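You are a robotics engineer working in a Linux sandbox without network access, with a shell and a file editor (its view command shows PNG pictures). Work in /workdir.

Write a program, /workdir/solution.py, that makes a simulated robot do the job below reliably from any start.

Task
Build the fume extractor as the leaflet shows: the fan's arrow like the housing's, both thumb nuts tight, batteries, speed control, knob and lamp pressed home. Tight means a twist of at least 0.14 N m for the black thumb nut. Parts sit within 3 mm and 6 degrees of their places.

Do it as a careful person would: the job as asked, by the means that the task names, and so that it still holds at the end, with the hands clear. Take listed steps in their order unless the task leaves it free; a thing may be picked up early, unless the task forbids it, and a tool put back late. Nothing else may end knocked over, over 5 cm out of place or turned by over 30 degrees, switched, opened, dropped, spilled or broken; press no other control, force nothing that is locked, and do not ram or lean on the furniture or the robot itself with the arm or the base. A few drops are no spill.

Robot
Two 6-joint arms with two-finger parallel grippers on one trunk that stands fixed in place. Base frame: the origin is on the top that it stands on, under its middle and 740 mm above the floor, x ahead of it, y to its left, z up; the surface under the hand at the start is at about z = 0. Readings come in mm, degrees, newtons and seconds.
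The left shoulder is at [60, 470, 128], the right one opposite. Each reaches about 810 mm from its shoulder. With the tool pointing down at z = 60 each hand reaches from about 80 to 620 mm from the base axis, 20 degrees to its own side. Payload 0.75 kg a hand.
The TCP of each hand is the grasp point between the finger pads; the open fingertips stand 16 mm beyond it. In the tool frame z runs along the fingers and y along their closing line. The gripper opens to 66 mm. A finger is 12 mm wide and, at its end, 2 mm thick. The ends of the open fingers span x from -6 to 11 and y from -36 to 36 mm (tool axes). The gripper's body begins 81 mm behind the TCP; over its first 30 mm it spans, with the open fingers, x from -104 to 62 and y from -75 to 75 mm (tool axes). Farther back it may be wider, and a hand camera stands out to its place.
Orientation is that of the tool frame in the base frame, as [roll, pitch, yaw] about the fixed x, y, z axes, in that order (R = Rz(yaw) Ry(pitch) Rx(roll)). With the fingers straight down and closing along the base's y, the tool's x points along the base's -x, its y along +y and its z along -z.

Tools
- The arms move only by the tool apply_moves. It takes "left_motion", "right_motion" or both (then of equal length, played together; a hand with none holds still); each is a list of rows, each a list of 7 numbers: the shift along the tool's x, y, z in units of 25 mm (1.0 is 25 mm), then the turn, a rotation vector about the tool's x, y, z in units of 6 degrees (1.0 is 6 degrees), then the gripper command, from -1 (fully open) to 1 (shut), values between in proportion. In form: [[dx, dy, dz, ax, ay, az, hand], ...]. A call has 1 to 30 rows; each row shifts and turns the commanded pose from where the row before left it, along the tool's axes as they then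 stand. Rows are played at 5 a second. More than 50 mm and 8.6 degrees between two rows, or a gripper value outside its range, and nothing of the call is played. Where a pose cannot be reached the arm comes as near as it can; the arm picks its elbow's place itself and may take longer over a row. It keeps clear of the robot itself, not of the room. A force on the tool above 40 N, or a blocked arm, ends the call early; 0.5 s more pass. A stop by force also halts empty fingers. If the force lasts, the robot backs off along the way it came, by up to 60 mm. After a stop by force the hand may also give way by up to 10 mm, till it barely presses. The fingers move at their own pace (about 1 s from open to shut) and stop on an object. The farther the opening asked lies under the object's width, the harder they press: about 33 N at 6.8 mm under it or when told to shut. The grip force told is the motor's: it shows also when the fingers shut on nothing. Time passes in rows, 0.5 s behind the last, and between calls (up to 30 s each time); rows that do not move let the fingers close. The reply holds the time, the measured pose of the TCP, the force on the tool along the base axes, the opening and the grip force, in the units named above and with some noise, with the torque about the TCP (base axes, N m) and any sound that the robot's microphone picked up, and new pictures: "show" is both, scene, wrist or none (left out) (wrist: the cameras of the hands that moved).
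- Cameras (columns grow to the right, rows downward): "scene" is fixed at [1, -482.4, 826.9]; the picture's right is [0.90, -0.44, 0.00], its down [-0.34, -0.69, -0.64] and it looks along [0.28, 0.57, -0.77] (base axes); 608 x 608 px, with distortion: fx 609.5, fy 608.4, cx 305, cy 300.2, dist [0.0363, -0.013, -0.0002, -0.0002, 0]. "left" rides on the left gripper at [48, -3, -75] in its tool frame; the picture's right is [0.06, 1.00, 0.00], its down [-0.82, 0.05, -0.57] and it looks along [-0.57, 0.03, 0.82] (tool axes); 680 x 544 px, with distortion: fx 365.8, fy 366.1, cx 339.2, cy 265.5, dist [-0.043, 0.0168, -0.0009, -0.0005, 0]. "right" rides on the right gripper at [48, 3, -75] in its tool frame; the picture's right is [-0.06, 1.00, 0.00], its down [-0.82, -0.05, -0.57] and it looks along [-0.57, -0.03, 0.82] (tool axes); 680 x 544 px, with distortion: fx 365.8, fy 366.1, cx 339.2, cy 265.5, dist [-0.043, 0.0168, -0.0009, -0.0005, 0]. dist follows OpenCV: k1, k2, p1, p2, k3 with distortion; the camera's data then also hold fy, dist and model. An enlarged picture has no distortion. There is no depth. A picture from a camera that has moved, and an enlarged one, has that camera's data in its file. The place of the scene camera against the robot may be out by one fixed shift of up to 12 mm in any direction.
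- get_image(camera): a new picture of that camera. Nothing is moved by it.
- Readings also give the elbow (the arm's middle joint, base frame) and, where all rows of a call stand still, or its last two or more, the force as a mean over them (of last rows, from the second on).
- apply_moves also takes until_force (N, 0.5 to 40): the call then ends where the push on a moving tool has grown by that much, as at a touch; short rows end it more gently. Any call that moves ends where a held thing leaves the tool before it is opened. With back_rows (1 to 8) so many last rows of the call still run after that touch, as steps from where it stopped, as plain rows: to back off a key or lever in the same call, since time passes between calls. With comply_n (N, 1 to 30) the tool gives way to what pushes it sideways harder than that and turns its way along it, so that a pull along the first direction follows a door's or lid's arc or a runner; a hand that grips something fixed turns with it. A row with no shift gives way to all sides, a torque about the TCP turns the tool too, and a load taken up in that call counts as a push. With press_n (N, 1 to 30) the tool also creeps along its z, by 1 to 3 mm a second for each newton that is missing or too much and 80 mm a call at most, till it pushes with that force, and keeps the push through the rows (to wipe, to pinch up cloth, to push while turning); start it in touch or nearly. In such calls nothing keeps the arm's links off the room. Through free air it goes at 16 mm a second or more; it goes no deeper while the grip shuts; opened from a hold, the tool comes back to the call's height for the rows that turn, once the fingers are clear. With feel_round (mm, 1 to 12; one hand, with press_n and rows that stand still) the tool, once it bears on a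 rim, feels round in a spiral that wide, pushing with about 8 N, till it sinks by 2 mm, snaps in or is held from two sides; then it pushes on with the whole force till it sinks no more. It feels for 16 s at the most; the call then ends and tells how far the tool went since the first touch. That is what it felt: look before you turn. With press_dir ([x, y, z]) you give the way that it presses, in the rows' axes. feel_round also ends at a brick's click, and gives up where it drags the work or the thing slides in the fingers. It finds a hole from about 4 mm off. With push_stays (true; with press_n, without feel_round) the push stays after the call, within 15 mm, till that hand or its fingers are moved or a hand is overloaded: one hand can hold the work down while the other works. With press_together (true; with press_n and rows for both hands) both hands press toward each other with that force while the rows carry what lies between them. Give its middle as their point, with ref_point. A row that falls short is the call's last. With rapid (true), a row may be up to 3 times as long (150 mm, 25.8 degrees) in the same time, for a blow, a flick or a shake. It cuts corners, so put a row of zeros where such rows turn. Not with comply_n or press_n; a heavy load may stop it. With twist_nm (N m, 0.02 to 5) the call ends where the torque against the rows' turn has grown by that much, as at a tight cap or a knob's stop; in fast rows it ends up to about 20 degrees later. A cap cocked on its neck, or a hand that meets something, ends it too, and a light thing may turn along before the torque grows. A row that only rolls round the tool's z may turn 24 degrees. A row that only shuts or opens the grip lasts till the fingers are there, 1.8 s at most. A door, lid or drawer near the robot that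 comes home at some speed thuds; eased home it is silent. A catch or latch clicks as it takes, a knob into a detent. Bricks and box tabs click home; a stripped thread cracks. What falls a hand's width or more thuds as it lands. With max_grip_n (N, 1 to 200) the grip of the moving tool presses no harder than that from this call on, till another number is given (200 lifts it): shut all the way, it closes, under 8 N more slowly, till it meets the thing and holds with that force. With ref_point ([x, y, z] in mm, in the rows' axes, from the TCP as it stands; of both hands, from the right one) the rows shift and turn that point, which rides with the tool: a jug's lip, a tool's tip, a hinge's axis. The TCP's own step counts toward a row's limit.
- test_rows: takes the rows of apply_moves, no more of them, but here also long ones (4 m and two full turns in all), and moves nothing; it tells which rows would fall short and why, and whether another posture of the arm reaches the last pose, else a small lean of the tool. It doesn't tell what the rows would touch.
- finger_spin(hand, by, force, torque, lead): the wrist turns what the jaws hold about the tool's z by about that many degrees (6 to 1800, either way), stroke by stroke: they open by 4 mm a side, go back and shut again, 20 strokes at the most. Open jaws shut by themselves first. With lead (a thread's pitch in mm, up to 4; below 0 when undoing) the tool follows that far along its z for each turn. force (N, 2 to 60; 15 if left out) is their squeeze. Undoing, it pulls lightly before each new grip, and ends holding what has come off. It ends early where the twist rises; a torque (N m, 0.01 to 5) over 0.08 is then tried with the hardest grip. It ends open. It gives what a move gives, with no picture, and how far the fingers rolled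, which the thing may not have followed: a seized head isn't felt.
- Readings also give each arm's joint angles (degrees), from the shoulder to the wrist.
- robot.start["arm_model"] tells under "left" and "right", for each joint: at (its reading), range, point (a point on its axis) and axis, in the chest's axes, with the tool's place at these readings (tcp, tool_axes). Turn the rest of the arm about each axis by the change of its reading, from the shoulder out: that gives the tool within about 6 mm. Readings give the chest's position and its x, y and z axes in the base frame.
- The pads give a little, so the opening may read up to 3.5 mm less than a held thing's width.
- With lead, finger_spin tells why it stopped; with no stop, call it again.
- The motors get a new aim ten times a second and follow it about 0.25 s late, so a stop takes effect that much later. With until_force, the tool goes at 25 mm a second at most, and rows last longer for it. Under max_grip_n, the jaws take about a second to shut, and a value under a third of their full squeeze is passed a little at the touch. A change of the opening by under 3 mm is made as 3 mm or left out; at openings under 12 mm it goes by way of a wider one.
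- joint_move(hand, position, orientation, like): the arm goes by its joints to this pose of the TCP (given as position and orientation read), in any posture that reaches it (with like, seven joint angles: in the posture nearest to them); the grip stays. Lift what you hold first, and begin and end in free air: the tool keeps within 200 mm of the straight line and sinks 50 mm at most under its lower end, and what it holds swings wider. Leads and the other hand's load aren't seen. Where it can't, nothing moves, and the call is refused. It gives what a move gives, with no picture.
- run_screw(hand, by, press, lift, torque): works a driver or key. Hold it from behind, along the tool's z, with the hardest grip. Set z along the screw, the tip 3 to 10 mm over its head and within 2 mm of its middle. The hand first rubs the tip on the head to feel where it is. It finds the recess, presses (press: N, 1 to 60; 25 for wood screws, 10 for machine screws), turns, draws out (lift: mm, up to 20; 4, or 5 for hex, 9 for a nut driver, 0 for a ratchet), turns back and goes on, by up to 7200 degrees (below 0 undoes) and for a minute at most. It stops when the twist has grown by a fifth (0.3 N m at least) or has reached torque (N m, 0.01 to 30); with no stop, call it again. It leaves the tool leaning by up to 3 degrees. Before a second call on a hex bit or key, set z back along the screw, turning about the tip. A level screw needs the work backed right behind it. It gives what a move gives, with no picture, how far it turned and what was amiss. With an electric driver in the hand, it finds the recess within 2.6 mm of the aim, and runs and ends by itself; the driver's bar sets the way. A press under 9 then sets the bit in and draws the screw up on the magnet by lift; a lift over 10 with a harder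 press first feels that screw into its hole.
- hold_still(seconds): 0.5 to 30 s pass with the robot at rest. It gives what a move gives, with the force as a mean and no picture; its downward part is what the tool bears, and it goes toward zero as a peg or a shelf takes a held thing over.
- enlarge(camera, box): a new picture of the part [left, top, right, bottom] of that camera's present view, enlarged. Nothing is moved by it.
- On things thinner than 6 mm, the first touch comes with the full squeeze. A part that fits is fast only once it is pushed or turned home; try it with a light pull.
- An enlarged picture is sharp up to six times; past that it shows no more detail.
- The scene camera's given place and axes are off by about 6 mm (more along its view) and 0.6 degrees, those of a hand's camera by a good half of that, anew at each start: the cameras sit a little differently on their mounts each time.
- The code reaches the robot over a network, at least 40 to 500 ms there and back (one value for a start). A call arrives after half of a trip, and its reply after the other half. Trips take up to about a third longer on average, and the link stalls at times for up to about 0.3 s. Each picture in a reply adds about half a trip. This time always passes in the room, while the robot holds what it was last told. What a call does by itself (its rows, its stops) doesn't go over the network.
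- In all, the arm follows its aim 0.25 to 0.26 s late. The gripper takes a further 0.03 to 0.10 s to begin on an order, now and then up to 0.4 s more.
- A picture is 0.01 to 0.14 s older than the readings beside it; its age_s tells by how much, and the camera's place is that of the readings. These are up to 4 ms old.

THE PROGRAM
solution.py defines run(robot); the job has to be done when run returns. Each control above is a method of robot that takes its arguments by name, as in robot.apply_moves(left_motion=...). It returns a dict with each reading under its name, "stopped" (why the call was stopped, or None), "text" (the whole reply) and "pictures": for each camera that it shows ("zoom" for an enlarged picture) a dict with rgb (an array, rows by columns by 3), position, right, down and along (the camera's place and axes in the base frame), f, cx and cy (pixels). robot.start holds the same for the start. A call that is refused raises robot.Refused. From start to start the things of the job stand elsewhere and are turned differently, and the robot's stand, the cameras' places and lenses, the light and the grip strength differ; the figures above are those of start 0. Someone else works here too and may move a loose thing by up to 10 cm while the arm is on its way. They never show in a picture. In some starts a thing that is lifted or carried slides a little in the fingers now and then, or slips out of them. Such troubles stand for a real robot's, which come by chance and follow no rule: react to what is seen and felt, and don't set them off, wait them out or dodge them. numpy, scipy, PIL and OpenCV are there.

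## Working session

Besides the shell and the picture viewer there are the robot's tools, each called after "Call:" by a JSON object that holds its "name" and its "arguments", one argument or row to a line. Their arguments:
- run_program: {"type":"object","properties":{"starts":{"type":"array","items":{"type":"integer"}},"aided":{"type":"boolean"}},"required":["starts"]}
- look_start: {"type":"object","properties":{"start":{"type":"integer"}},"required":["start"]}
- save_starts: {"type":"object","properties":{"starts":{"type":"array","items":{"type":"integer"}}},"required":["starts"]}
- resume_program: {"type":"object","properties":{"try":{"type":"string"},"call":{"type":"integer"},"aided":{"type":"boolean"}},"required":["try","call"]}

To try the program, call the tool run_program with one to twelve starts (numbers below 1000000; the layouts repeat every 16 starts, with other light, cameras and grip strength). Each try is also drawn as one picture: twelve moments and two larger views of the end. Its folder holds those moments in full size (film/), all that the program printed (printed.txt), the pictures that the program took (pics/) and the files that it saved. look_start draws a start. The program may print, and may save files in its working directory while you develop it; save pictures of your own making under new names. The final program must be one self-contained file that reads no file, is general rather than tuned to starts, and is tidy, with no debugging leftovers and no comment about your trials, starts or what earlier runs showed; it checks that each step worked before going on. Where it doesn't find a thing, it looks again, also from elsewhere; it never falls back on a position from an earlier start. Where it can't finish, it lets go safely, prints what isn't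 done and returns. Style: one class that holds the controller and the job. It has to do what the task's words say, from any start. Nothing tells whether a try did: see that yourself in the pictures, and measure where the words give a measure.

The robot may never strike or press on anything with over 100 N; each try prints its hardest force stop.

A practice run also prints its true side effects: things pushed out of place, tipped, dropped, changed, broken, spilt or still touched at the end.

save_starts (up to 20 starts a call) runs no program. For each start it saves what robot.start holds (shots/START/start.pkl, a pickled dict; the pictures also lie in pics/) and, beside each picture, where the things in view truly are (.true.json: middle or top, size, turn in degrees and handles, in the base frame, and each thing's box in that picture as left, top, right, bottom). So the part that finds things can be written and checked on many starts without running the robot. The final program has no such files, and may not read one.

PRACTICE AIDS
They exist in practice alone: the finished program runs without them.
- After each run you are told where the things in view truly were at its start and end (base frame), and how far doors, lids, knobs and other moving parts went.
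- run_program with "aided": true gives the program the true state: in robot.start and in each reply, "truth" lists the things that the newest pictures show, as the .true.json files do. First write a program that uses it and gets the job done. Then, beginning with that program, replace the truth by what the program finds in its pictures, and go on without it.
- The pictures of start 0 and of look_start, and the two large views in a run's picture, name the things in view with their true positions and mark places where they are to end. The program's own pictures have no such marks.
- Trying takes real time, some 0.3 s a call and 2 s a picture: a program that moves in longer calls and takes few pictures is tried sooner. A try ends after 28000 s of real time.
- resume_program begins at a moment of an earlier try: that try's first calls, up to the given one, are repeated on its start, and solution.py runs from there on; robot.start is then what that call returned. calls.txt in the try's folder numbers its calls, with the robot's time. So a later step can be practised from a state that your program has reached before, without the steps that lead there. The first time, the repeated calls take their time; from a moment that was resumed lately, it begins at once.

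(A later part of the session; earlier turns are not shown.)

```bash
cd /workdir; wc -l src/*; cat src/00* src/10_maths.py src/20_solids.py src/30_models.py
```

```text
   79 src/10_maths.py
  129 src/20_solids.py
  196 src/30_models.py
  210 src/40_vision.py
  268 src/45_finding.py
  136 src/50_arm.py
   39 src/55_room.py
  195 src/60_motion.py
  113 src/70_looking.py
   70 src/75_inventory.py
   76 src/80_planning.py
  137 src/85_handling.py
    1 src/99_end.py
 1649 total
"""Builds the fume extractor: finds the parts with the cameras, plans the grasps and fits part after part."""
import functools
import itertools
from types import SimpleNamespace as Record

import cv2
import numpy as np
from scipy import ndimage, optimize
from scipy.spatial import cKDTree
from scipy.spatial.transform import Rotation

# ---------------------------------------------------------------- poses (4 x 4 matrices, mm and degrees)

RAD = np.pi / 180
X, Y, Z = np.eye(3)


def unit(v):
    return v / np.maximum(np.linalg.norm(v, axis=-1, keepdims=True), 1e-12)


def turn(vector):
    return cv2.Rodrigues(np.asarray(vector, float) * RAD)[0]


def turn_vector(rotation):
    return Rotation.from_matrix(rotation[:3, :3]).as_rotvec() / RAD


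def pose(place=(0, 0, 0), rotation=None):
    result = np.eye(4)
    result[:3, 3] = place
    if rotation is not None:
        result[:3, :3] = rotation
    return result


def turned(vector):
    return pose(rotation=turn(vector))


def inverse(a):
    return pose(-a[:3, :3].T @ a[:3, 3], a[:3, :3].T)


def carry(a, points):
    return np.asarray(points, float) @ a[:3, :3].T + a[:3, 3]


def shifted(a, by):
    return pose(by) @ a


def nudged(a, step, pivot=None):
    """Pose a, turned by step[3:] about the pivot (its own origin if none) and shifted by step[:3]."""
    pivot = a[:3, 3] if pivot is None else pivot
    rotation = turn(step[3:])
    return pose(pivot - rotation @ pivot + step[:3], rotation) @ a


def difference(a, b, pivot=None):
    """The step that nudges b onto a."""
    pivot = b[:3, 3] if pivot is None else pivot
    change = a @ inverse(b)
    return np.r_[carry(change, pivot) - pivot, turn_vector(change)]


def angle_between(a, b):
    return np.arccos(np.clip(unit(a) @ unit(b), -1, 1)) / RAD


def swing(a, b):
    """The smallest rotation that takes direction a to direction b."""
    axis = np.cross(a, b)
    if np.linalg.norm(axis) < 1e-9:
        axis = np.cross(a, [0.36, 0.48, 0.8])
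    return turn(unit(axis) * angle_between(a, b))


# ---------------------------------------------------------------- solids

TONES = {
    "board": (150, 185, 150), "table": (195, 190, 185), "housing": (72, 76, 84), "black": (28, 27, 26),
    "yellow": (225, 175, 20), "orange": (225, 110, 25), "red": (205, 45, 35), "blue": (45, 105, 185),
    "white": (235, 230, 215), "green": (55, 185, 65), "steel": (185, 180, 172),
}
TONE = {name: index for index, name in enumerate(TONES)}
TONE_RGB = np.array(list(TONES.values()), float)


def rectangle(x0, x1, y0, y1, z):
    return np.array([[x0, y0, z], [x1, y0, z], [x1, y1, z], [x0, y1, z]], float)


def circle(radius, z, x=0.0, y=0.0, count=36):
    angles = np.arange(count) * 2 * np.pi / count
    return np.c_[x + radius * np.cos(angles), y + radius * np.sin(angles), np.full(count, float(z))]


def loft(rings, tone, traced=True):
    """A convex solid through a stack of rings. Rings of many corners make it round."""
    rings = np.array(rings, float)
    middle = rings.reshape(-1, 3).mean(0)
    onward = np.roll(rings, -1, axis=1)

    def outward(normals, points):
        return unit(normals) * np.where(((points - middle) * normals).sum(-1, keepdims=True) < 0, -1, 1)

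    centres = (rings[:-1] + rings[1:] + onward[:-1] + onward[1:]) / 4
    sides = outward(np.cross(onward[1:] - rings[:-1], rings[1:] - onward[:-1]), centres)
    ends = rings[[0, -1]].mean(1)
    caps = outward(np.cross(rings[[0, -1]] - ends[:, None], onward[[0, -1]] - ends[:, None]).sum(1), ends)
    count = rings.shape[1]
    smooth = count > 12
    faces = np.concatenate([np.broadcast_to(caps[0], (1, count, 3)), sides, np.broadcast_to(caps[1], (1, count, 3))])
    around = np.stack([rings, onward, faces[:-1], faces[1:]], 2).reshape(-1, 4, 3)
    along = np.stack([rings[:-1], rings[1:], np.roll(sides, 1, axis=1), sides], 2).reshape(-1, 4, 3)
    skip = 3 if smooth else 1
    normals = np.vstack([sides[:, ::skip].reshape(-1, 3), caps])
    offsets = (normals * np.vstack([centres[:, ::skip].reshape(-1, 3), ends])).sum(1)
    edges = np.concatenate([around, along]) if traced else np.zeros((0, 4, 3))
    return Record(planes=np.c_[normals, offsets], edges=edges, tone=TONE[tone], corners=rings.reshape(-1, 3),
                  smooth=(np.arange(len(edges)) >= len(around)) & smooth, mark=False)


def box(x0, x1, y0, y1, z0, z1, tone, traced=True):
    return loft([rectangle(x0, x1, y0, y1, z0), rectangle(x0, x1, y0, y1, z1)], tone, traced)


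def block(levels, tone, x=0.0, y=0.0):
    """A solid through rectangles given as (half length, half width, height)."""
    return loft([rectangle(x - a, x + a, y - b, y + b, z) for a, b, z in levels], tone)


def lathe(levels, tone, x=0.0, y=0.0, traced=True):
    """A round solid through circles given as (radius, height)."""
    return loft([circle(r, z, x, y) for r, z in levels], tone, traced)


def mark(outline, normal, tone):
    """A flat patch of another colour on a face: a print, a hole or an inlay."""
    outline = np.array(outline, float)
    piece = loft([outline, outline + 0.06 * np.asarray(normal)], tone)
    piece.edges = piece.edges[len(outline):2 * len(outline)]
    piece.smooth, piece.mark = piece.smooth[:len(outline)], True
    return piece


def moved(piece, a):
    normals = piece.planes[:, :3] @ a[:3, :3].T
    edges = piece.edges @ a[:3, :3].T
    edges[:, :2] += a[:3, 3]
    return Record(planes=np.c_[normals, piece.planes[:, 3] + normals @ a[:3, 3]], edges=edges, tone=piece.tone,
                  corners=carry(a, piece.corners), smooth=piece.smooth, mark=piece.mark)


def shape(pieces, spacing=2.0):
    """Joins pieces into one rigid shape, with points spaced along its edges."""
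    edges = np.concatenate([p.edges for p in pieces])
    owner = np.concatenate([np.full(len(p.edges), i) for i, p in enumerate(pieces)])
    lengths = np.linalg.norm(edges[:, 1] - edges[:, 0], axis=1)
    smooth = np.concatenate([p.smooth for p in pieces])
    counts = np.maximum(1, np.round(lengths / np.maximum(spacing, lengths / 60))).astype(int)
    which = np.repeat(np.arange(len(edges)), counts)
    share = np.concatenate([(np.arange(n) + 0.5) / n for n in counts] + [np.zeros(0)])
    start, end = edges[which, 0], edges[which, 1]
    corners = np.vstack([p.corners for p in pieces])
    marks = np.array([p.mark for p in pieces])
    return Record(
        pieces=pieces, edges=edges, which=which, share=share,
        points=start + (end - start) * share[:, None], tangents=unit(end - start), faces=edges[which, 2:],
        owner=owner[which], smooth=smooth[which], marks=marks, tones=np.array([p.tone for p in pieces]),
        weights=np.minimum(1, lengths / counts / spacing)[which],
        planes=np.vstack([p.planes for p in pieces]), starts=np.cumsum([0] + [len(p.planes) for p in pieces[:-1]]),
        corners=corners, low=corners.min(0), high=corners.max(0))


def ray_hits(form, origin, rays):
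    """For each ray and piece, the multiple of the ray at which it enters the piece (infinite for a miss)."""
    normals = form.planes[:, :3].astype(np.float32)
    room = (form.planes[:, 3] - form.planes[:, :3] @ origin).astype(np.float32)
    rate = normals @ rays.T.astype(np.float32)
    rate[rate == 0] = 1e-9
    reach = room[:, None] / rate
    enter = np.maximum.reduceat(np.where(rate < 0, reach, -np.inf), form.starts)
    leave = np.minimum.reduceat(np.where(rate > 0, reach, np.inf), form.starts)
    return np.where((enter < leave) & (enter > 0), enter, np.inf).T


def cast(bodies, origin, rays):
    """Follows rays through (shape, pose) bodies: the multiple of each ray at its hit, the tone and the body."""
    nearest = np.full(len(rays), np.inf)
    tones, found = np.full(len(rays), -1), np.full(len(rays), -1)
    square = (rays * rays).sum(1)
    for index, (form, where) in enumerate(bodies):
        middle = carry(where, (form.low + form.high) / 2) - origin
        radius = np.linalg.norm(form.high - form.low) / 2
        close = np.flatnonzero(middle @ middle - (rays @ middle) ** 2 / square < radius ** 2)
        if len(close):
            hits = ray_hits(form, carry(inverse(where), origin), rays[close] @ where[:3, :3])
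            piece = hits.argmin(1)
            reach = hits[np.arange(len(close)), piece]
            better = reach < nearest[close]
            close = close[better]
            nearest[close], tones[close], found[close] = reach[better], form.tones[piece[better]], index
    return nearest, tones, found


# ---------------------------------------------------------------- the things of the job
# The site frame has its origin on the table under the middle of the duct, and its y along the duct.
# A part's frame has its origin in the middle of its foot, and the site's axes once the part is fitted.

BOARD = Record(x0=-135.0, x1=144.0, y0=-380.0, y1=400.0, top=8.0)
FLOOR, WALL_TOP, LID_TOP, SHELF_TOP, STUD_TOP, STUD_X, SHELF_X = 14.0, 94.0, 114.0, 18.0, 126.0, 44.5, -78.0
SLOTS = [(55, 4), (38, 8), (19, 16), (-1, 12), (-28, 25), (-55, 4)]
HOLDERS = [(-55, 152, 25), (-55, 210, 12), (-55, 262, 16), (-55, 310, 8), (-55, 355, 4), (60, 355, 4)]
HOLDER_FLOOR = 12.0
PAD = np.array([4.0, 0.0, 11.0])


def arrow(length, where):
    """A yellow arrow that points along -y, printed on the xy plane of the given pose."""
    shaft = rectangle(-0.115, 0.115, -0.07, 0.5, 0)
    head = np.array([[-0.29, -0.07, 0], [0.29, -0.07, 0], [0, -0.5, 0]])
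    return [mark(carry(where, outline * length), where[:3, 2], "yellow") for outline in (shaft, head)]


def pocket(y, half_x, half_y, top):
    walls = []
    for side, (near, half) in enumerate([(half_x, half_y), (half_y, half_x)] * 2):
        rings = [rectangle(near + lead, near + 3.3, -half - 3.3, half + 3.3, z)
                 for lead, z in ((0, SHELF_TOP), (0, top - 1.5), (3, top))]
        walls.append(moved(loft(rings, "housing"), pose((SHELF_X, y, 0), turn(Z * 90 * side))))
    return walls


def site_pieces():
    """The work board with its holders, and the housing that sits on it."""
    top = BOARD.top
    pieces = [box(BOARD.x0, BOARD.x1, BOARD.y0, BOARD.y1, 0, top, "board"),
              mark(rectangle(-128.6, -115.5, -348.7, -276.3, top), Z, "yellow"),
              box(-114, -105.3, -35, 35, top, 15, "black"), box(51.5, 60.1, -35, 35, top, 15, "black"),
              lathe([(9, top), (9, 20)], "black", -23, -280),
              box(-40.6, 40.6, -62, 62, top, FLOOR, "housing"), box(-105, -51, -88, 88, top, SHELF_TOP, "housing"),
              lathe([(8, SHELF_TOP), (8, 30)], "steel", SHELF_X, -70), mark(circle(2.9, 30, SHELF_X, -70), Z, "black"),
              *pocket(72, 19.3, 10.3, 39.7), *pocket(30, 19.3, 10.3, 39.7), *pocket(-22, 13.3, 15.3, 27.7),
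              *arrow(47.5, pose((-51, -0.5, 69.5), turn(-90 * Y)))]
    pieces += [box(x - 44.4, x + 44.4, y - t / 2 - 4.3, y + t / 2 + 4.3, top, 25.4, "black") for x, y, t in HOLDERS]
    pieces += [box(25.5, 74.5, y - 15.5, y + 15.5, top, 19.4, "black") for y in (-155, -220)]
    ends = [62] + [y + side * (t / 2 + 0.3) for y, t in SLOTS for side in (1, -1)] + [-62]
    for side in (-1, 1):
        pieces += [box(-10, 40, side * 62.1, side * 71, top, 15, "black"),
                   box(side * 40.6, side * 51, -62, 62, top, WALL_TOP, "housing"),
                   lathe([(2.5, WALL_TOP), (2.5, STUD_TOP - 1), (1.5, STUD_TOP)], "steel", side * STUD_X)]
        pieces += [loft([rectangle(side * 35.5, side * 40.6, low + lead, high - lead, z)
                         for lead, z in ((0, FLOOR), (0, WALL_TOP - 2), (1.5, WALL_TOP))], "housing")
                   for high, low in zip(ends[::2], ends[1::2])]
        x = SHELF_X + 8 * side
        pieces += [mark(rectangle(x - 2.1, x + 2.1, y - 3.2, y + 3.2, SHELF_TOP), Z, "yellow") for y in (72, 30)]
    return pieces


SITE = shape(site_pieces())
TABLE = shape([box(-900, 900, -900, 900, -20, 0, "table", False)])
FIXED = [(SITE, np.eye(4)), (TABLE, np.eye(4))]


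def finger_section(z, opening):
    """A finger's extent along the tool's x and y at a height z of the tool frame."""
    levels = [-60, -50, -36, 15.5]
    return (np.interp(z, levels, [-29, -29, -22, -1]), np.interp(z, levels, [29, 29, 19, 10]),
            opening / 2 + np.interp(z, [-60, 15.5], [6, -0.5]), opening / 2 + np.interp(z, levels, [28, 26, 23, 1.5]))


def finger_shape(opening):
    """What the fingers hide from the hand's camera."""
    def ring(z, side):
        x0, x1, y0, y1 = finger_section(z, opening)
        return rectangle(x0 - 1, x1 + 1, side * (y0 - 1.2), side * (y1 + 1), z + 0.7)
    return shape([loft([ring(a, side), ring(b, side)], "black", False)
                  for side in (-1, 1) for a, b in ((-75, -50), (-50, -36), (-36, 15.5))])


@functools.lru_cache(64)
def gripper_points(opening):
    """Points on the gripper in the tool frame, each with the class of the margin that it needs."""
    def grid(x0, x1, y0, y1, z, spacing):
        xs, ys = (np.linspace(a, b, 2 + int(abs(b - a) / spacing)) for a, b in ((x0, x1), (y0, y1)))
        return [(x, y, z) for x in xs for y in ys if x in (x0, x1) or y in (y0, y1) or spacing > 10]
    tips, fingers, body = [], [], []
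    for group, heights, spacing in ((tips, (15.5, 11, 6, 0), 4), (fingers, (-8, -16, -25, -36, -48, -60), 9)):
        for z, side in itertools.product(heights, (-1, 1)):
            x0, x1, y0, y1 = finger_section(z, opening)
            group += grid(x0, x1, side * y0, side * y1, z, spacing)
    for x0, x1, half, heights in ((-20, 20, 76, (-80, -103)), (-20, 20, 30, (-60,)),
                                  (30, 62, 10, (-72, -95)), (-107, -30, 23, (-92, -135)),
                                  (-37, 25, 37, (-135, -170, -205, -235))):
        for z in heights:
            body += grid(x0, x1, -half, half, z, 22)
    return np.array(tips + fingers + body), np.repeat([0, 1, 2], [len(tips), len(fingers), len(body)])


def spins(step, axis=Z):
    return [turned(axis * angle) for angle in range(0, 360, step)]


def pinch(point, axis, width, cost=0.0, pad=PAD):
    """All grasps of a point with the fingers closing along an axis: the tool's pose in the part's frame, width and cost."""
    tools = [pose(point, swing(Y, side * axis) @ turn(Y * angle)) @ pose(-pad)
             for side in (1, -1) for angle in np.arange(0, 360, 7.5)]
    return [(tool, width, cost) for tool in tools]


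def make_kind(name, pieces, tone, grasps, twins, entry, stands, lies=(), leans=(), lookalikes=None):
    """A sort of part. Twins are turns that leave it as it was, and lookalikes those that do so but for its
    marks. It may be set down as in stands, and be found so or as in lies and leans. Entry is the height over
    its seat at which it first meets its guides."""
    form = shape(pieces, 1.5)
    middle = (form.low + form.high) / 2
    tools, widths, costs = (np.array(column) for column in zip(*grasps))
    free = np.zeros(len(tools), bool)
    for width in set(widths):
        points = np.einsum("gij,pj->gpi", tools[widths == width, :3, :3], gripper_points(width + 2)[0])
        points = (points + tools[widths == width, None, :3, 3]).astype(np.float32)
        free[widths == width] = np.all([((points @ p.planes[:, :3].T - p.planes[:, 3]).max(-1) > 0).all(-1)
                                        for p in pieces if not p.mark], 0)
    rests, lookalikes = [turned(rest) for rest in (*stands, *lies, *leans)], np.array(lookalikes or twins)
    layouts = np.array([spin @ rest for rest in rests for spin in spins(15)])
    likeness = np.einsum("aij,tjk,bik->abt", layouts[:, :3, :3], lookalikes[:, :3, :3], layouts[:, :3, :3]).max(-1)
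    return Record(name=name, form=form, middle=middle, tone=tone, tools=tools[free], widths=widths[free],
                  costs=costs[free],
                  twins=np.array(twins), lookalikes=lookalikes, round=len(twins) > 4, entry=entry,
                  rests=rests, stands=len(stands), flat_rests=len(stands) + len(lies),
                  lies=layouts[~np.tril(likeness > 2.99, -1).any(1)], radius=np.linalg.norm(form.high - middle),
                  size=np.clip(np.median(form.high - form.low), 18, 50))


def plate(name, thickness, tone, medium=None):
    half, tab = thickness / 2, min(thickness, 8)
    pieces = [box(-40, 40, -half, half, 0, 80, tone), box(-11, 11, -tab / 2, tab / 2, 80, 94, tone)]
    if medium:
        face = rectangle(-34, 34, 6, 74, 0)[:, [0, 2, 1]]
        pieces += [mark(face + side * half * Y, side * Y, medium) for side in (-1, 1)]
    return make_kind(name, pieces, tone, pinch((0, 0, 87.5), Y, tab, 15) + pinch((0, 0, 88), X, 22), spins(180),
                     WALL_TOP - FLOOR, stands=[], lies=[0 * X, 90 * X])


def fan_kind():
    pieces = [box(-40, 40, -12.5, 12.5, 0, 80, "black"), *arrow(20, pose((0, 0, 80)))]
    for side, radius, tone in ((1, 37.3, "black"), (-1, 37.3, "black"), (1, 15, "black"), (-1, 12, "yellow")):
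        centre = [0, side * (12.5 + 0.05 * (radius < 20)), 40]
        pieces.append(mark(circle(radius, 0)[:, [0, 2, 1]] + centre, side * Y, tone))
    quarters = [pose(40 * Z) @ spin @ pose(-40 * Z) for spin in spins(90, Y)]
    grasps = [grasp for quarter in quarters for place in ((0, 0, 70), (25, 0, 65))
              for grasp in pinch(carry(quarter, place), Y, 25, place[0] / 3)]
    return make_kind("fan", pieces, "black", grasps, spins(360), WALL_TOP - FLOOR,
                     stands=[0 * Y, 90 * Y, -90 * Y], lies=[180 * Y, 90 * X, -90 * X],
                     lookalikes=[quarter @ flip for quarter in quarters for flip in spins(180)])


FAN = fan_kind()
FLEECE = plate("fleece filter", 8, "white")
PLEATED = plate("pleated filter", 16, "blue", "black")
CARBON = plate("carbon filter", 12, "red", "black")
GRILLE = plate("grille", 4, "steel")
LID = make_kind(
    "lid", [box(-51, 51, -62, 62, 0, 20, "orange"), block([(6.8, 38.8, 34), (6.8, 38.8, 42), (5, 37, 44)], "black"),
            *[box(-6.6, 6.6, side * 27.6, side * 36.5, 20, 34, "black") for side in (-1, 1)],
            *[mark(circle(2.9, 20, side * STUD_X), Z, "black") for side in (-1, 1)]],
    "orange", pinch((0, 0, 38.5), X, 14), spins(180), STUD_TOP - WALL_TOP, stands=[0 * X])
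NUT = make_kind(
    "thumb nut", [lathe([(10.7, 0), (10.7, 12)], "black"), mark(circle(2.7, 12), Z, "black"),
                  mark(circle(2.7, 0), -Z, "black")],
    "black", pinch((0, 0, 6), Y, 21.5, pad=np.array([2.0, 0, 12])) + pinch((0, 0, 6), Z, 12),
    [spin @ flip for flip in (np.eye(4), pose(12 * Z, turn(180 * Y))) for spin in spins(15)], STUD_TOP - LID_TOP,
    stands=[0 * X], lies=[90 * Y], leans=[25 * Y, 48 * Y])
BATTERY = make_kind(
    "battery", [block([(18, 9, 0), (19, 10, 1), (19, 10, 62.3)], "yellow"), box(-19, 19, -10, 10, 62.3, 70, "black")],
    "yellow", pinch((0, 0, 59), Y, 20) + [
        grasp for z, cost in ((48, 0), (22, 0), (35, 3), (61, 5), (9, 5)) for y in (0, 7, -7)
        for grasp in pinch((0, y, z), X, 38, cost + abs(y))],
    spins(180), 39.7 - SHELF_TOP, stands=[0 * X, 90 * X], lies=[90 * Y, 180 * X])
CONTROL = make_kind(
    "speed control", [block([(12, 14, 0), (13, 15, 1), (13, 15, 26)], "white"), lathe([(4.8, 26), (4.8, 29.7)], "steel"),
                      lathe([(3, 29.7), (3, 40.3), (2.3, 41)], "steel")],
    "white", [grasp for axis, across, width in ((Y, X, 30), (X, Y, 26)) for aside in (0, 7, -7)
              for grasp in pinch(19 * Z + aside * across, axis, width, abs(aside))],
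    spins(180), 27.7 - SHELF_TOP, stands=[0 * X, 90 * Y], lies=[90 * X])
LAMP = make_kind(
    "lamp", [lathe([(1.9, 0), (2.5, 0.6), (2.5, 12)], "steel"), lathe([(6.2, 12), (7.1, 13), (7.1, 38)], "black"),
             lathe([(8.3, 38), (9, 38.7), (9, 51.5), (6.4, 54)], "green")],
    "green", pinch((0, 0, 27), Y, 14.2) + pinch((0, 0, 45), Y, 18), spins(15), 30 - SHELF_TOP,
    stands=[86 * Y], lies=[180 * Y])
KNOB = make_kind(
    "knob", [lathe([(9.7, 0), (9.7, 15), (9, 16)], "red"), mark(circle(8.9, 16), Z, "white")],
    "red", pinch((0, 0, 9), Y, 19.5), spins(15), 11.0, stands=[0 * X, 90 * Y], lies=[180 * Y])

STEPS = [(FAN, (0, -28, FLOOR)), (FLEECE, (0, 38, FLOOR)), (PLEATED, (0, 19, FLOOR)), (CARBON, (0, -1, FLOOR)),
         (GRILLE, (0, 55, FLOOR)), (GRILLE, (0, -55, FLOOR)), (LID, (0, 0, WALL_TOP)),
         (NUT, (STUD_X, 0, LID_TOP)), (NUT, (-STUD_X, 0, LID_TOP)),
         (BATTERY, (SHELF_X, 30, SHELF_TOP)), (BATTERY, (SHELF_X, 72, SHELF_TOP)),
         (LAMP, (SHELF_X, -70, SHELF_TOP)), (CONTROL, (SHELF_X, -22, SHELF_TOP)), (KNOB, (SHELF_X, -22, 48))]

cat: 'src/00*': No such file or directory
```

```bash
cd /workdir; cat src/40_vision.py src/45_finding.py
```

```text
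# ---------------------------------------------------------------- pictures and edge fitting

def make_view(picture):
    """A picture with its lens; at is the camera's pose as the robot gives it."""
    axes = np.c_[picture["right"], picture["down"], picture["along"]]
    u, _, v = np.linalg.svd(axes)
    rgb = np.asarray(picture["rgb"])
    return Record(rgb=rgb, smooth=cv2.GaussianBlur(rgb.astype(np.float32), (0, 0), 0.7),
                  at=pose(picture["position"], u @ v), size=np.array(rgb.shape[1::-1]),
                  focal=np.array([picture["f"], picture.get("fy", picture["f"])], float),
                  centre=np.array([picture["cx"], picture["cy"]], float),
                  lens=np.array(picture.get("dist", np.zeros(5)), float), blockers=[],
                  slopes=None, masks=None, ground=None)


def distort(view, flat):
    k1, k2, p1, p2, k3 = view.lens
    x, y = flat[..., 0], flat[..., 1]
    r2 = np.minimum(x * x + y * y, 2.0)
    scale = 1 + r2 * (k1 + r2 * (k2 + r2 * k3))
    return np.stack([x * scale + 2 * p1 * x * y + p2 * (r2 + 2 * x * x),
                     y * scale + p1 * (r2 + 2 * y * y) + 2 * p2 * x * y], -1)


def project(view, points):
    local = (np.asarray(points, float) - view.at[:3, 3]) @ view.at[:3, :3]
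    return distort(view, local[..., :2] / np.maximum(local[..., 2:], 1e-3)) * view.focal + view.centre


def rays_through(view, pixels):
    wanted = (np.asarray(pixels, float) - view.centre) / view.focal
    flat = wanted.copy()
    for _ in range(5):
        flat += wanted - distort(view, flat)
    return np.concatenate([flat, np.ones(flat.shape[:-1] + (1,))], -1) @ view.at[:3, :3].T


def in_picture(view, pixels, margin=0.0):
    return ((pixels >= margin) & (pixels <= view.size - 1 - margin)).all(-1)


def colours_at(view, pixels):
    grid = pixels.astype(np.float32).reshape(len(pixels), -1, 2)
    found = cv2.remap(view.smooth, grid, None, cv2.INTER_LINEAR, borderMode=cv2.BORDER_REPLICATE)
    return found.reshape(pixels.shape[:-1] + (3,))


def trace(view, form, where, others=(), limit=900):
    """The edge points of a shape that a view should show, with the change of colour across each."""
    eye = view.at[:3, 3]
    local_eye = carry(inverse(where), eye)
    facing = np.einsum("nkj,nj->nk", form.faces, unit(local_eye - form.points))
    front = facing > 0
    rim = front[:, 0] != front[:, 1]
    printed = form.marks[form.owner]
    crease = front.all(1) & ~form.smooth & ((form.faces[:, 0] * form.faces[:, 1]).sum(1) < 0.9)
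    chosen = np.flatnonzero(np.where(printed, facing[:, 1] > 0.15, rim | crease))
    pixels = project(view, carry(where, form.points[chosen]))
    chosen = chosen[in_picture(view, pixels, 4)]
    chosen = chosen[::1 + len(chosen) // (2 * limit)]
    points, tangents = carry(where, form.points[chosen]), form.tangents[chosen] @ where[:3, :3].T
    pixels = project(view, points)
    along = project(view, points + 0.1 * tangents) - pixels
    depth = (points - eye) @ view.at[:3, 2]
    length = np.linalg.norm(along, axis=1) * 10 * depth / view.focal[0]
    normals = unit(along)[:, ::-1] * [1, -1]
    bodies = [(form, where), *others]
    sides = np.stack([pixels - 0.8 * normals, pixels + 0.8 * normals])
    reach, tones, found = (a.reshape(2, -1) for a in cast(bodies, eye, rays_through(view, sides).reshape(-1, 3)))
    gap = reach - depth
    slack = 1.0 + 4 * depth / view.focal[0]
    own = (found == 0) & (np.abs(gap) < 3 * slack)
    seen = (gap.min(0) > -3 * slack) & own.any(0) & (length > 0.25) & ((gap > -0.3 * slack) | own).all(0)
    differ = tones[0] != tones[1]
    seen &= differ | (np.abs(gap).max(0) > 4 * slack) | (crease[chosen] & own.all(0))
    if view.blockers:
        wide = np.stack([pixels - 3 * normals, pixels + 3 * normals])
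        blocked = cast(view.blockers, eye, rays_through(view, wide).reshape(-1, 3))[0].reshape(2, -1)
        seen &= (blocked > depth).all(0)
    known = differ & (tones >= 0).all(0)
    change = np.where(known[:, None], TONE_RGB[tones[1]] - TONE_RGB[tones[0]], 0)
    strength = np.linalg.norm(change, axis=1)
    weights = form.weights[chosen] * np.minimum(length, 1) * np.where(differ, 1.0, 0.6)
    return Record(index=chosen[seen], local=form.points[chosen][seen], normals=normals[seen], pixels=pixels[seen],
                  change=(unit(change) * (strength > 70)[:, None])[seen], weights=weights[seen],
                  plain=(~differ)[seen], tones=tones.T[seen], own=own.T[seen])


def edge_profiles(view, edges, reach):
    """How strongly the picture shows the expected edge at half-pixel steps across each edge point."""
    steps = np.arange(-reach - 0.5, reach + 0.75, 0.5)
    line = edges.pixels[:, None] + steps[None, :, None] * edges.normals[:, None]
    aside = edges.normals[:, None, ::-1] * [1, -1]
    colours = (colours_at(view, line) + colours_at(view, line + aside) + colours_at(view, line - aside)) / 3
    slope = (colours[:, 2:] - colours[:, :-2]) * (90 / (colours[:, 1:-1].mean(-1, keepdims=True) + 40)) ** 0.25
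    signed = np.einsum("nsc,nc->ns", slope, edges.change)
    size = np.linalg.norm(slope, axis=-1)
    return steps[1:-1], np.where(edges.change.any(1)[:, None], np.where(signed > 0.3 * size, size, 0), size)


def edge_peaks(steps, profiles):
    """The local maxima of the profiles: their places to a fraction of a pixel, and their heights."""
    left, middle, right = profiles[:, :-2], profiles[:, 1:-1], profiles[:, 2:]
    peak = (middle >= left) & (middle > right) & (middle > 2.5)
    places = steps[1:-1] + 0.25 * (left - right) / np.minimum(left - 2 * middle + right, -1e-6) * peak
    return places, np.where(peak, middle, 0)


def edge_jacobian(view, points, normals, pivot):
    """How far a nudge about the pivot moves each point across its edge, in pixels."""
    local = (points - view.at[:3, 3]) @ view.at[:3, :3]
    across = normals * view.focal / local[:, 2:]
    push = np.c_[across, -(across * local[:, :2]).sum(1) / local[:, 2]] @ view.at[:3, :3].T
    return np.c_[push, np.cross(points - pivot, push) * RAD]


def fit(views, form, where, spread, others=(), prior=None, pivot=None, reaches=(6, 3), limit=900):
    """Refines a shape's pose till its edges lie on those of the views. Spread holds it to the prior pose."""
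    prior = where if prior is None else prior
    pivot = carry(where, (form.low + form.high) / 2) if pivot is None else pivot
    spread = np.asarray(spread, float)
    hold = np.diag(spread ** -2) if spread.ndim == 1 else spread
    result = Record(pose=where, score=0.0, count=0.0, information=np.zeros((6, 6)), pivot=pivot, matches=[])
    for reach in reaches:
        traces = []
        for view in views:
            edges = trace(view, form, where, others, limit)
            if len(edges.index):
                traces.append((view, edges, *edge_peaks(*edge_profiles(view, edges, reach + 1))))
        if not traces:
            return result
        for width in np.geomspace(0.6 * reach, max(0.2 * reach, 0.6), 5):
            information, pull, hits, count, matches = np.zeros((6, 6)), np.zeros(6), 0.0, 0.0, []
            for view, edges, places, heights in traces:
                points = carry(where, edges.local)
                now = ((project(view, points) - edges.pixels) * edges.normals).sum(1)
                off = places - now[:, None]
                value = heights / (heights + 12) * np.exp(-0.5 * (off / (1.5 * width)) ** 2)
                rows, best = np.arange(len(now)), value.argmax(1)
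                miss, height = off[rows, best], heights[rows, best]
                sure = height / (height + np.where(edges.plain, 3, 8))
                weight = edges.weights * sure / (1 + (miss / width) ** 2) ** 2
                jacobian = edge_jacobian(view, points, edges.normals, pivot)
                information += jacobian.T @ (jacobian * weight[:, None])
                pull += jacobian.T @ (weight * miss)
                hits += edges.weights @ (np.minimum(1, 1.5 * sure) * np.exp(-0.5 * miss ** 2))
                count += edges.weights.sum()
                matches.append(Record(view=view, edges=edges, miss=miss, weight=weight, now=now))
            step = np.linalg.solve(information + hold, pull - hold @ difference(where, prior, pivot))
            where = nudged(where, step, pivot)
        result = Record(pose=where, score=hits / count, count=count, information=information, pivot=pivot,
                        matches=matches)
    return result


def slope_maps(view):
    """For eight directions, how clearly an edge across that direction passes near each pixel."""
    if view.slopes is None:
        dx, dy = (cv2.Sobel(view.smooth, cv2.CV_32F, *order, scale=0.125) for order in ((1, 0), (0, 1)))
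        xx, xy, yy = (cv2.GaussianBlur((a * b).sum(-1), (0, 0), 0.8) for a, b in ((dx, dx), (dx, dy), (dy, dy)))
        size = np.sqrt(xx + yy)
        clear = np.clip(size / (size + 6) - 0.2, 0, None) / (xx + yy + 1e-3)
        view.slopes = np.stack([
            cv2.GaussianBlur(cv2.dilate(clear * np.maximum((xx - yy) * np.cos(a) + 2 * xy * np.sin(a), 0)
                                        .astype(np.float32), np.ones((3, 3))), (0, 0), 1.0)
            for a in np.arange(8) * np.pi / 4])
    return view.slopes


def directions(normals):
    return np.round(np.arctan2(normals[:, 1], normals[:, 0]) * 8 / np.pi).astype(int) % 8


def slid(maps, layers, pixels, weights, reach):
    """For every shift within reach, the weighted sum that some pixels collect from maps padded by that reach."""
    total = np.zeros((2 * reach + 1, 2 * reach + 1), np.float32)
    pixels = np.round(pixels).astype(int).clip(0, np.array(maps.shape[:0:-1]) - 2 * reach - 1)
    for layer, (u, v), weight in zip(layers.tolist(), pixels.tolist(), weights.tolist()):
        total += weight * maps[layer, v:v + 2 * reach + 1, u:u + 2 * reach + 1]
    return total


def sweep(view, form, where, others, reach, rolls=(0,), scales=(1,), keep=3):
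    """Slides a shape's outline over the picture; returns the poses at which it matches best."""
    edges = trace(view, form, where, others, 300)
    if len(edges.index) < 8:
        return []
    maps = np.pad(slope_maps(view), ((0, 0), (reach, reach), (reach, reach)), constant_values=0.15)
    middle = edges.pixels.mean(0)
    found = []
    for roll, scale in itertools.product(rolls, scales):
        spin = turn([0, 0, roll])[:2, :2]
        total = slid(maps, directions(edges.normals @ spin.T), (edges.pixels - middle) @ spin.T * scale + middle,
                     edges.weights, reach)
        for v, u in np.argwhere(total == ndimage.maximum_filter(total, 9)):
            found.append((total[v, u], roll, scale, np.array([u, v]) - reach))
    found.sort(key=lambda item: -item[0])
    eye, poses, taken = view.at[:3, 3], [], []
    ray = unit(rays_through(view, middle))
    distance = np.linalg.norm(carry(where, edges.local).mean(0) - eye)
    for _, roll, scale, shift in found:
        if all(np.abs(shift - other).max() > 4 for other in taken):
            taken.append(shift)
            rotation = swing(ray, unit(rays_through(view, middle + shift))) @ turn(ray * roll)
            poses.append(pose(eye - rotation @ eye, rotation) @ shifted(where, ray * distance * (1 / scale - 1)))
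            if len(poses) == keep:
                break
    return poses


# ---------------------------------------------------------------- finding things in pictures

def tone_masks(view):
    """For each tone, the pixels that could show it."""
    if view.masks is None:
        hue, colour, value = cv2.split(cv2.cvtColor(view.smooth / 255, cv2.COLOR_RGB2HSV))
        value = value / max(np.percentile(value, 80), 0.45)

        def hues(low, high, least, darkest=0.2):
            return ((hue - low) % 360 < (high - low) % 360) & (colour > least) & (value > darkest)
        board = hues(75, 175, 0.12, 0.36) & (colour < 0.5)
        pale = (colour < 0.36) & (value > 0.42) & ~board
        grey = (colour < 0.5) | (value < 0.22)
        masks = dict(board=board, table=pale, white=pale, steel=pale | (value > 0.25) & ~board,
                     housing=grey & (value < 0.75), black=grey & (value < 0.5) & ~board, yellow=hues(36, 62, 0.55),
                     orange=hues(13, 36, 0.6), red=hues(340, 22, 0.55, 0.15), blue=hues(195, 235, 0.42),
                     green=hues(95, 150, 0.5))
        view.masks = np.stack([masks[name] for name in TONES])
    return view.masks


def hull(pixels):
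    return cv2.convexHull(np.clip(pixels, -2e3, 3e3).astype(np.float32))[:, 0]


def grown(mask, by):
    return cv2.dilate(mask.astype(np.uint8), np.ones((2 * by + 1,) * 2, np.uint8)) > 0


def explained(view, bodies):
    """The pixels that show the fingers, the bare ground or a known body."""
    masks = tone_masks(view)
    if view.ground is None:
        grid = np.stack(np.meshgrid(*(np.arange(0, n, 4) + 1.5 for n in view.size)), -1)
        eye, rays = view.at[:3, 3], rays_through(view, grid)
        x, y, _ = np.moveaxis(eye + rays * (BOARD.top / 2 - eye[2]) / np.minimum(rays[..., 2:], -1e-3), -1, 0)
        hidden = np.isfinite(cast(view.blockers, eye, rays.reshape(-1, 3))[0]).reshape(x.shape)
        hidden, board, table = (cv2.resize(grown(mask, 1).astype(np.uint8), tuple(view.size)) > 0
                                for mask in (hidden, inside_board(x, y) > -3, inside_board(x, y) < 3))
        pale = masks[TONE["table"]] & table & ~hidden
        cream = np.log(view.smooth + 10) @ np.array([2.0, 0.5, -1.5], np.float32)
        usual = cv2.blur(cream * pale, (91, 91)) / (cv2.blur(pale.astype(np.float32), (91, 91)) + 1e-4)
        view.ground = hidden | board & masks[TONE["board"]] | pale & (cv2.blur(cream, (3, 3)) < usual + 0.14)
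    cover = np.zeros(masks.shape, np.uint8)
    for form, where in bodies:
        for piece in form.pieces:
            corners = carry(where, piece.corners)
            if piece.tone > TONE["table"] and ((corners - view.at[:3, 3]) @ view.at[:3, 2]).min() > 5:
                outline = np.round(hull(project(view, corners))).astype(np.int32)
                cv2.fillConvexPoly(cover[piece.tone], outline, 1)
                cv2.polylines(cover[piece.tone], [outline], True, 1, 5)
    return view.ground | (cover & masks).any(0)


def inside_board(x, y):
    return np.minimum(np.minimum(x - BOARD.x0, BOARD.x1 - x), np.minimum(y - BOARD.y0, BOARD.y1 - y))


def ground_level(place):
    return BOARD.top * (inside_board(place[..., 0], place[..., 1]) > 0)


def set_down(kind, lie, place, level=None):
    """The pose of a part that is turned as given, has its middle over a place and touches the ground."""
    rotation = lie[:3, :3]
    level = ground_level(np.asarray(place)) if level is None else level
    x, y, _ = np.r_[place[:2], 0] - rotation @ kind.middle
    return pose((x, y, level - (kind.form.corners @ rotation[2]).min()), rotation)


def unhidden(view, places, bodies, margin):
    """Which of the places a view has in its picture with nothing in front of them."""
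    rays = places - view.at[:3, 3]
    seen = (rays @ view.at[:3, 2] > 25) & in_picture(view, project(view, places), margin)
    seen[seen] = cast([*view.blockers, *bodies], view.at[:3, 3], rays[seen])[0] > 0.98
    return seen


def filled(sums, pixels, half):
    """The share of set pixels in squares around some pixels, from a mask's integral picture."""
    (u0, v0), (u1, v1) = (np.round(pixels + side * half[:, None]).clip(0, np.array(sums.shape[::-1]) - 1).astype(int).T
                          for side in (-1, 1))
    return (sums[v1, u1] - sums[v0, u1] - sums[v1, u0] + sums[v0, u0]) / np.maximum((u1 - u0) * (v1 - v0), 1)


def likely_places(views, kind, others):
    """Places at which the views agree that something new of a kind's tone lies, each with its share of the votes."""
    grid = np.stack(np.meshgrid(np.arange(-330.0, 196, 5), np.arange(-470.0, 471, 5)), -1)
    places = np.dstack([grid, ground_level(grid) + kind.size / 2]).reshape(-1, 3)
    votes, voters = np.zeros(len(places)), np.full(len(places), 0.25)
    for view in views:
        novel = tone_masks(view)[TONE[kind.tone]] & view.novel
        sums = cv2.integral(cv2.morphologyEx(novel.astype(np.uint8), cv2.MORPH_OPEN, np.ones((2, 2), np.uint8)))
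        seen = unhidden(view, places, others, 3)
        rays = places[seen] - view.at[:3, 3]
        pixels, scale = project(view, places[seen]), view.focal[0] / (rays @ view.at[:3, 2])
        inner, outer = (filled(sums, pixels, half * scale) for half in (0.55 * kind.size, 1.3 * kind.radius + 6))
        excess = np.maximum(inner - 1.5 * outer, 0)
        weights = np.minimum(1, (300 / np.linalg.norm(rays, axis=1)) ** 3)
        votes[seen] += weights * excess / (excess + 0.08)
        voters[seen] += weights
    share = cv2.GaussianBlur((votes / voters).reshape(grid.shape[:2]), (0, 0), kind.size / 20)
    peaks = np.flatnonzero((share == ndimage.maximum_filter(share, 1 + 2 * int(kind.size / 7))) & (share > 0.12))
    return sorted(zip(places[peaks], share.ravel()[peaks]), key=lambda item: -item[1])


def guesses(view, kind, place, keep):
    """The resting poses near a place in which a part would best explain a view."""
    eye = view.at[:3, 3]
    reach = int((8 + 0.6 * kind.radius) * view.focal[0] / np.linalg.norm(place - eye))
    gains = np.where(tone_masks(view), view.novel, -1.0).astype(np.float32)
    border = ((0, 0), (reach, reach), (reach, reach))
    gains, slopes = np.pad(gains, border), np.pad(slope_maps(view) - 0.2, border)
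    ranked = []
    for lie in kind.lies:
        where = set_down(kind, lie, place)
        pixels = project(view, carry(where, kind.form.corners))
        grid = np.stack(np.meshgrid(*np.linspace(pixels.min(0), pixels.max(0), 14).T), -1).reshape(-1, 2)
        tones = cast([(kind.form, where)], eye, rays_through(view, grid))[1]
        hit = (tones >= 0) & in_picture(view, grid)
        edges = trace(view, kind.form, where, (), 60)
        cell = np.ptp(pixels, axis=0).prod() / 13 ** 2
        total = (slid(gains, tones[hit], grid[hit], np.full(hit.sum(), np.sqrt(cell / max(hit.sum(), 1))), reach)
                 + slid(slopes, directions(edges.normals), edges.pixels,
                        edges.weights * np.sqrt(cell * hit.sum()) * 2 / max(edges.weights.sum(), 1e-6), reach))
        middle = carry(where, kind.middle)
        ray = rays_through(view, project(view, middle) + np.unravel_index(total.argmax(), total.shape)[::-1] - reach)
        ranked.append((total.max(), shifted(where, eye + ray * (middle[2] - eye[2]) / ray[2] - middle)))
    chosen = []
    for _, where in sorted(ranked, key=lambda item: -item[0]):
        if len(chosen) < keep and not any(alike(kind, where, other, 25) for other in chosen):
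            chosen.append(where)
    return chosen


def nearest_twin(kind, where, other, twins=None):
    """Of the poses that put a part's body where it is, the one that is turned most like another."""
    options = where @ (kind.twins if twins is None else twins)
    return options[(options[:, :3, :3] * other[:3, :3]).sum((1, 2)).argmax()]


def alike(kind, a, b, degrees):
    return np.linalg.norm(difference(nearest_twin(kind, a, b, kind.lookalikes), b)[3:]) < degrees


def agreement(view, form, where, others):
    """How well a view's colours agree with a shape at a pose, and the share of the shape that is in sight."""
    corners = carry(where, form.corners)
    if ((corners - view.at[:3, 3]) @ view.at[:3, 2]).min() < 5:
        return 0.0, 0.0
    pixels = project(view, corners)
    grid = np.stack(np.meshgrid(*np.linspace(pixels.min(0), pixels.max(0), 56).T), -1).reshape(-1, 2)
    rays = rays_through(view, grid)
    reach, tones, _ = cast([(form, where)], view.at[:3, 3], rays)
    hit = np.isfinite(reach)
    seen = hit & in_picture(view, grid)
    seen[seen] = cast([*others, *view.blockers], view.at[:3, 3], rays[seen])[0] > reach[seen] - 2
    if not seen.any():
        return 0.0, 0.0
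    u, v = np.round(grid[seen]).astype(int).T
    counts = np.bincount(tones[seen], minlength=len(TONES))
    hits = np.bincount(tones[seen], tone_masks(view)[tones[seen], v, u], len(TONES))
    return (hits / np.sqrt(np.maximum(counts, 1))).sum() / np.sqrt(counts).sum(), seen.sum() / hit.sum()


def judged(views, kind, where, others, spread, reaches=(6, 3)):
    """A part's pose fitted to views, with a figure from 0 to 1 for how well they bear it out."""
    result = fit(views, kind.form, where, spread, others, reaches=reaches, limit=250)
    colours, shares = np.array([agreement(view, kind.form, result.pose, others) for view in views]).T
    result.share = shares.max()
    result.quality = result.score * (colours @ shares / max(shares.sum(), 1e-6)) ** 2 * min(1.0, 2.5 * result.share)
    return result


def levelled(kind, where):
    """The pose of a part that lies about so, if it lies flat on the board or the table."""
    up = where[2, :3]
    ups = np.array([rest[2, :3] @ twin[:3, :3] for rest in kind.rests[:kind.flat_rests] for twin in kind.twins])
    best = ups[(ups @ up).argmax()]
    if kind.round:
        best = np.r_[unit(up[:2] + 1e-9) * np.linalg.norm(best[:2]), best[2]]
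    return set_down(kind, pose(rotation=swing(where[:3, :3] @ best, Z) @ where[:3, :3]), carry(where, kind.middle))


def locate(views, kind, where, others, reaches=(6, 3)):
    """Fits a loose part: flat on the ground, unless the views clearly say otherwise."""
    free = judged(views, kind, where, others, [5, 5, 2.5, 8, 8, 10], reaches)
    flat = judged(views, kind, levelled(kind, free.pose), others, [3, 3, 0.05, 0.05, 0.05, 5], reaches[-2:])
    corners = carry(flat.pose, kind.form.corners)
    on_rim = abs(inside_board(corners[:, 0], corners[:, 1]).clip(-6, 6).mean()) < 5.9
    return flat if flat.quality > free.quality - (0.03 if on_rim else 0.2) else free


def views_of(views, kind, place, others, count):
    """The views that show a part at a place best: from nearby, and with little in front of it."""
    around = place + np.vstack([circle(0.7 * kind.radius, 0.3 * kind.size, count=8), [0, 0, 0.3 * kind.size]])
    worth = np.array([unhidden(view, around, others, 3).mean() ** 3 / np.linalg.norm(place - view.at[:3, 3])
                      for view in views])
    return [views[i] for i in np.argsort(-worth)[:count] if worth[i] > 0.15 * worth.max()]


def search(views, kind, others, count=1):
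    """The best places at which the views show parts of a kind that are not among the known bodies."""
    found = []

    def weigh(where):
        near = views_of(views, kind, carry(where, kind.middle), others, 3)
        return locate(near, kind, where, others, (5 + kind.radius / 8, 5, 3)) if near else Record(quality=0.0)

    for view in views:
        view.novel = ~explained(view, others)
    for place, share in likely_places(views, kind, others)[:count + 4]:
        if sum(result.quality > 0.45 for result in found) >= count:
            break
        tries = [weigh(where) for view in views_of(views, kind, place, others, 2)
                 for where in guesses(view, kind, place, 2)]
        for result in sorted((result for result in tries if result.quality > 0.1), key=lambda r: -r.quality)[:1]:
            strayed = np.linalg.norm((carry(result.pose, kind.middle) - place)[:2]) > kind.radius + 5
            result.quality *= min(1.0, share / 0.4) * (0.6 if strayed else 1.0)
            result.seed = share
            found.append(result)
        found.sort(key=lambda result: -result.quality)
        middles = [carry(result.pose, kind.middle) for result in found]
        found = [result for i, result in enumerate(found)
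                 if all(np.linalg.norm(middles[i] - middle) > 0.7 * kind.size for middle in middles[:i])]
    return found


def arrow_turn(views, kind, where, others):
    """Of the poses that put a part's body where it is, the one whose yellow marks the views show, and by how
    many square mm of yellow it beats the next."""
    options = where @ kind.lookalikes
    scores = np.zeros(len(options))
    for view in views:
        pixels = project(view, carry(where, kind.form.corners))
        low, high = pixels.min(0).clip(0, view.size - 1), pixels.max(0).clip(0, view.size - 1)
        grid = np.stack(np.meshgrid(*np.linspace(low, high, 110).T), -1).reshape(-1, 2)
        rays = rays_through(view, grid)
        reach = cast([(kind.form, where)], view.at[:3, 3], rays)[0]
        seen = reach < cast([*others, *view.blockers], view.at[:3, 3], rays)[0]
        u, v = np.round(grid[seen]).astype(int).T
        areas = np.prod((high - low) / 110 / view.focal) * reach[seen] ** 2
        worth = np.where(tone_masks(view)[TONE["yellow"], v, u], 1.0, -0.7) * areas
        scores += [worth @ (cast([(kind.form, o)], view.at[:3, 3], rays[seen])[1] == TONE["yellow"]) for o in options]
    return options[scores.argmax()], scores.max() - np.sort(scores)[-2]


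def rough_site(view):
    """The site's pose in the base frame, from where the scene picture shows the green board."""
    cell = 5.0
    xs, ys = np.arange(-300, 1000, cell), np.arange(-800, 800, cell)
    pixels = project(view, np.stack([*np.meshgrid(xs, ys), np.full((len(ys), len(xs)), BOARD.top)], -1))
    u, v = np.moveaxis(np.round(pixels).clip(0, view.size - 1).astype(int), -1, 0)
    masks = tone_masks(view)
    seen = (1.0 * masks[TONE["board"], v, u] - masks[TONE["table"], v, u]) * in_picture(view, pixels)
    span = np.arange(-460, 461, cell)
    grid = np.stack(np.meshgrid(span, span), -1)
    best = (-np.inf, None)
    for yaw in np.arange(-45, 46, 1.5):
        x, y = np.moveaxis(grid @ turn(yaw * Z)[:2, :2], -1, 0)
        pattern = np.where(inside_board(x, y) > 0, 1.0, -1.0 * (inside_board(x, y) > -40))
        match = cv2.matchTemplate(seen.astype(np.float32), pattern.astype(np.float32), cv2.TM_CCORR)
        _, value, _, (column, row) = cv2.minMaxLoc(match)
        if value > best[0]:
            best = (value, pose((xs[column] + 460, ys[row] + 460, 0), turn(yaw * Z)))
    return best[1]
```

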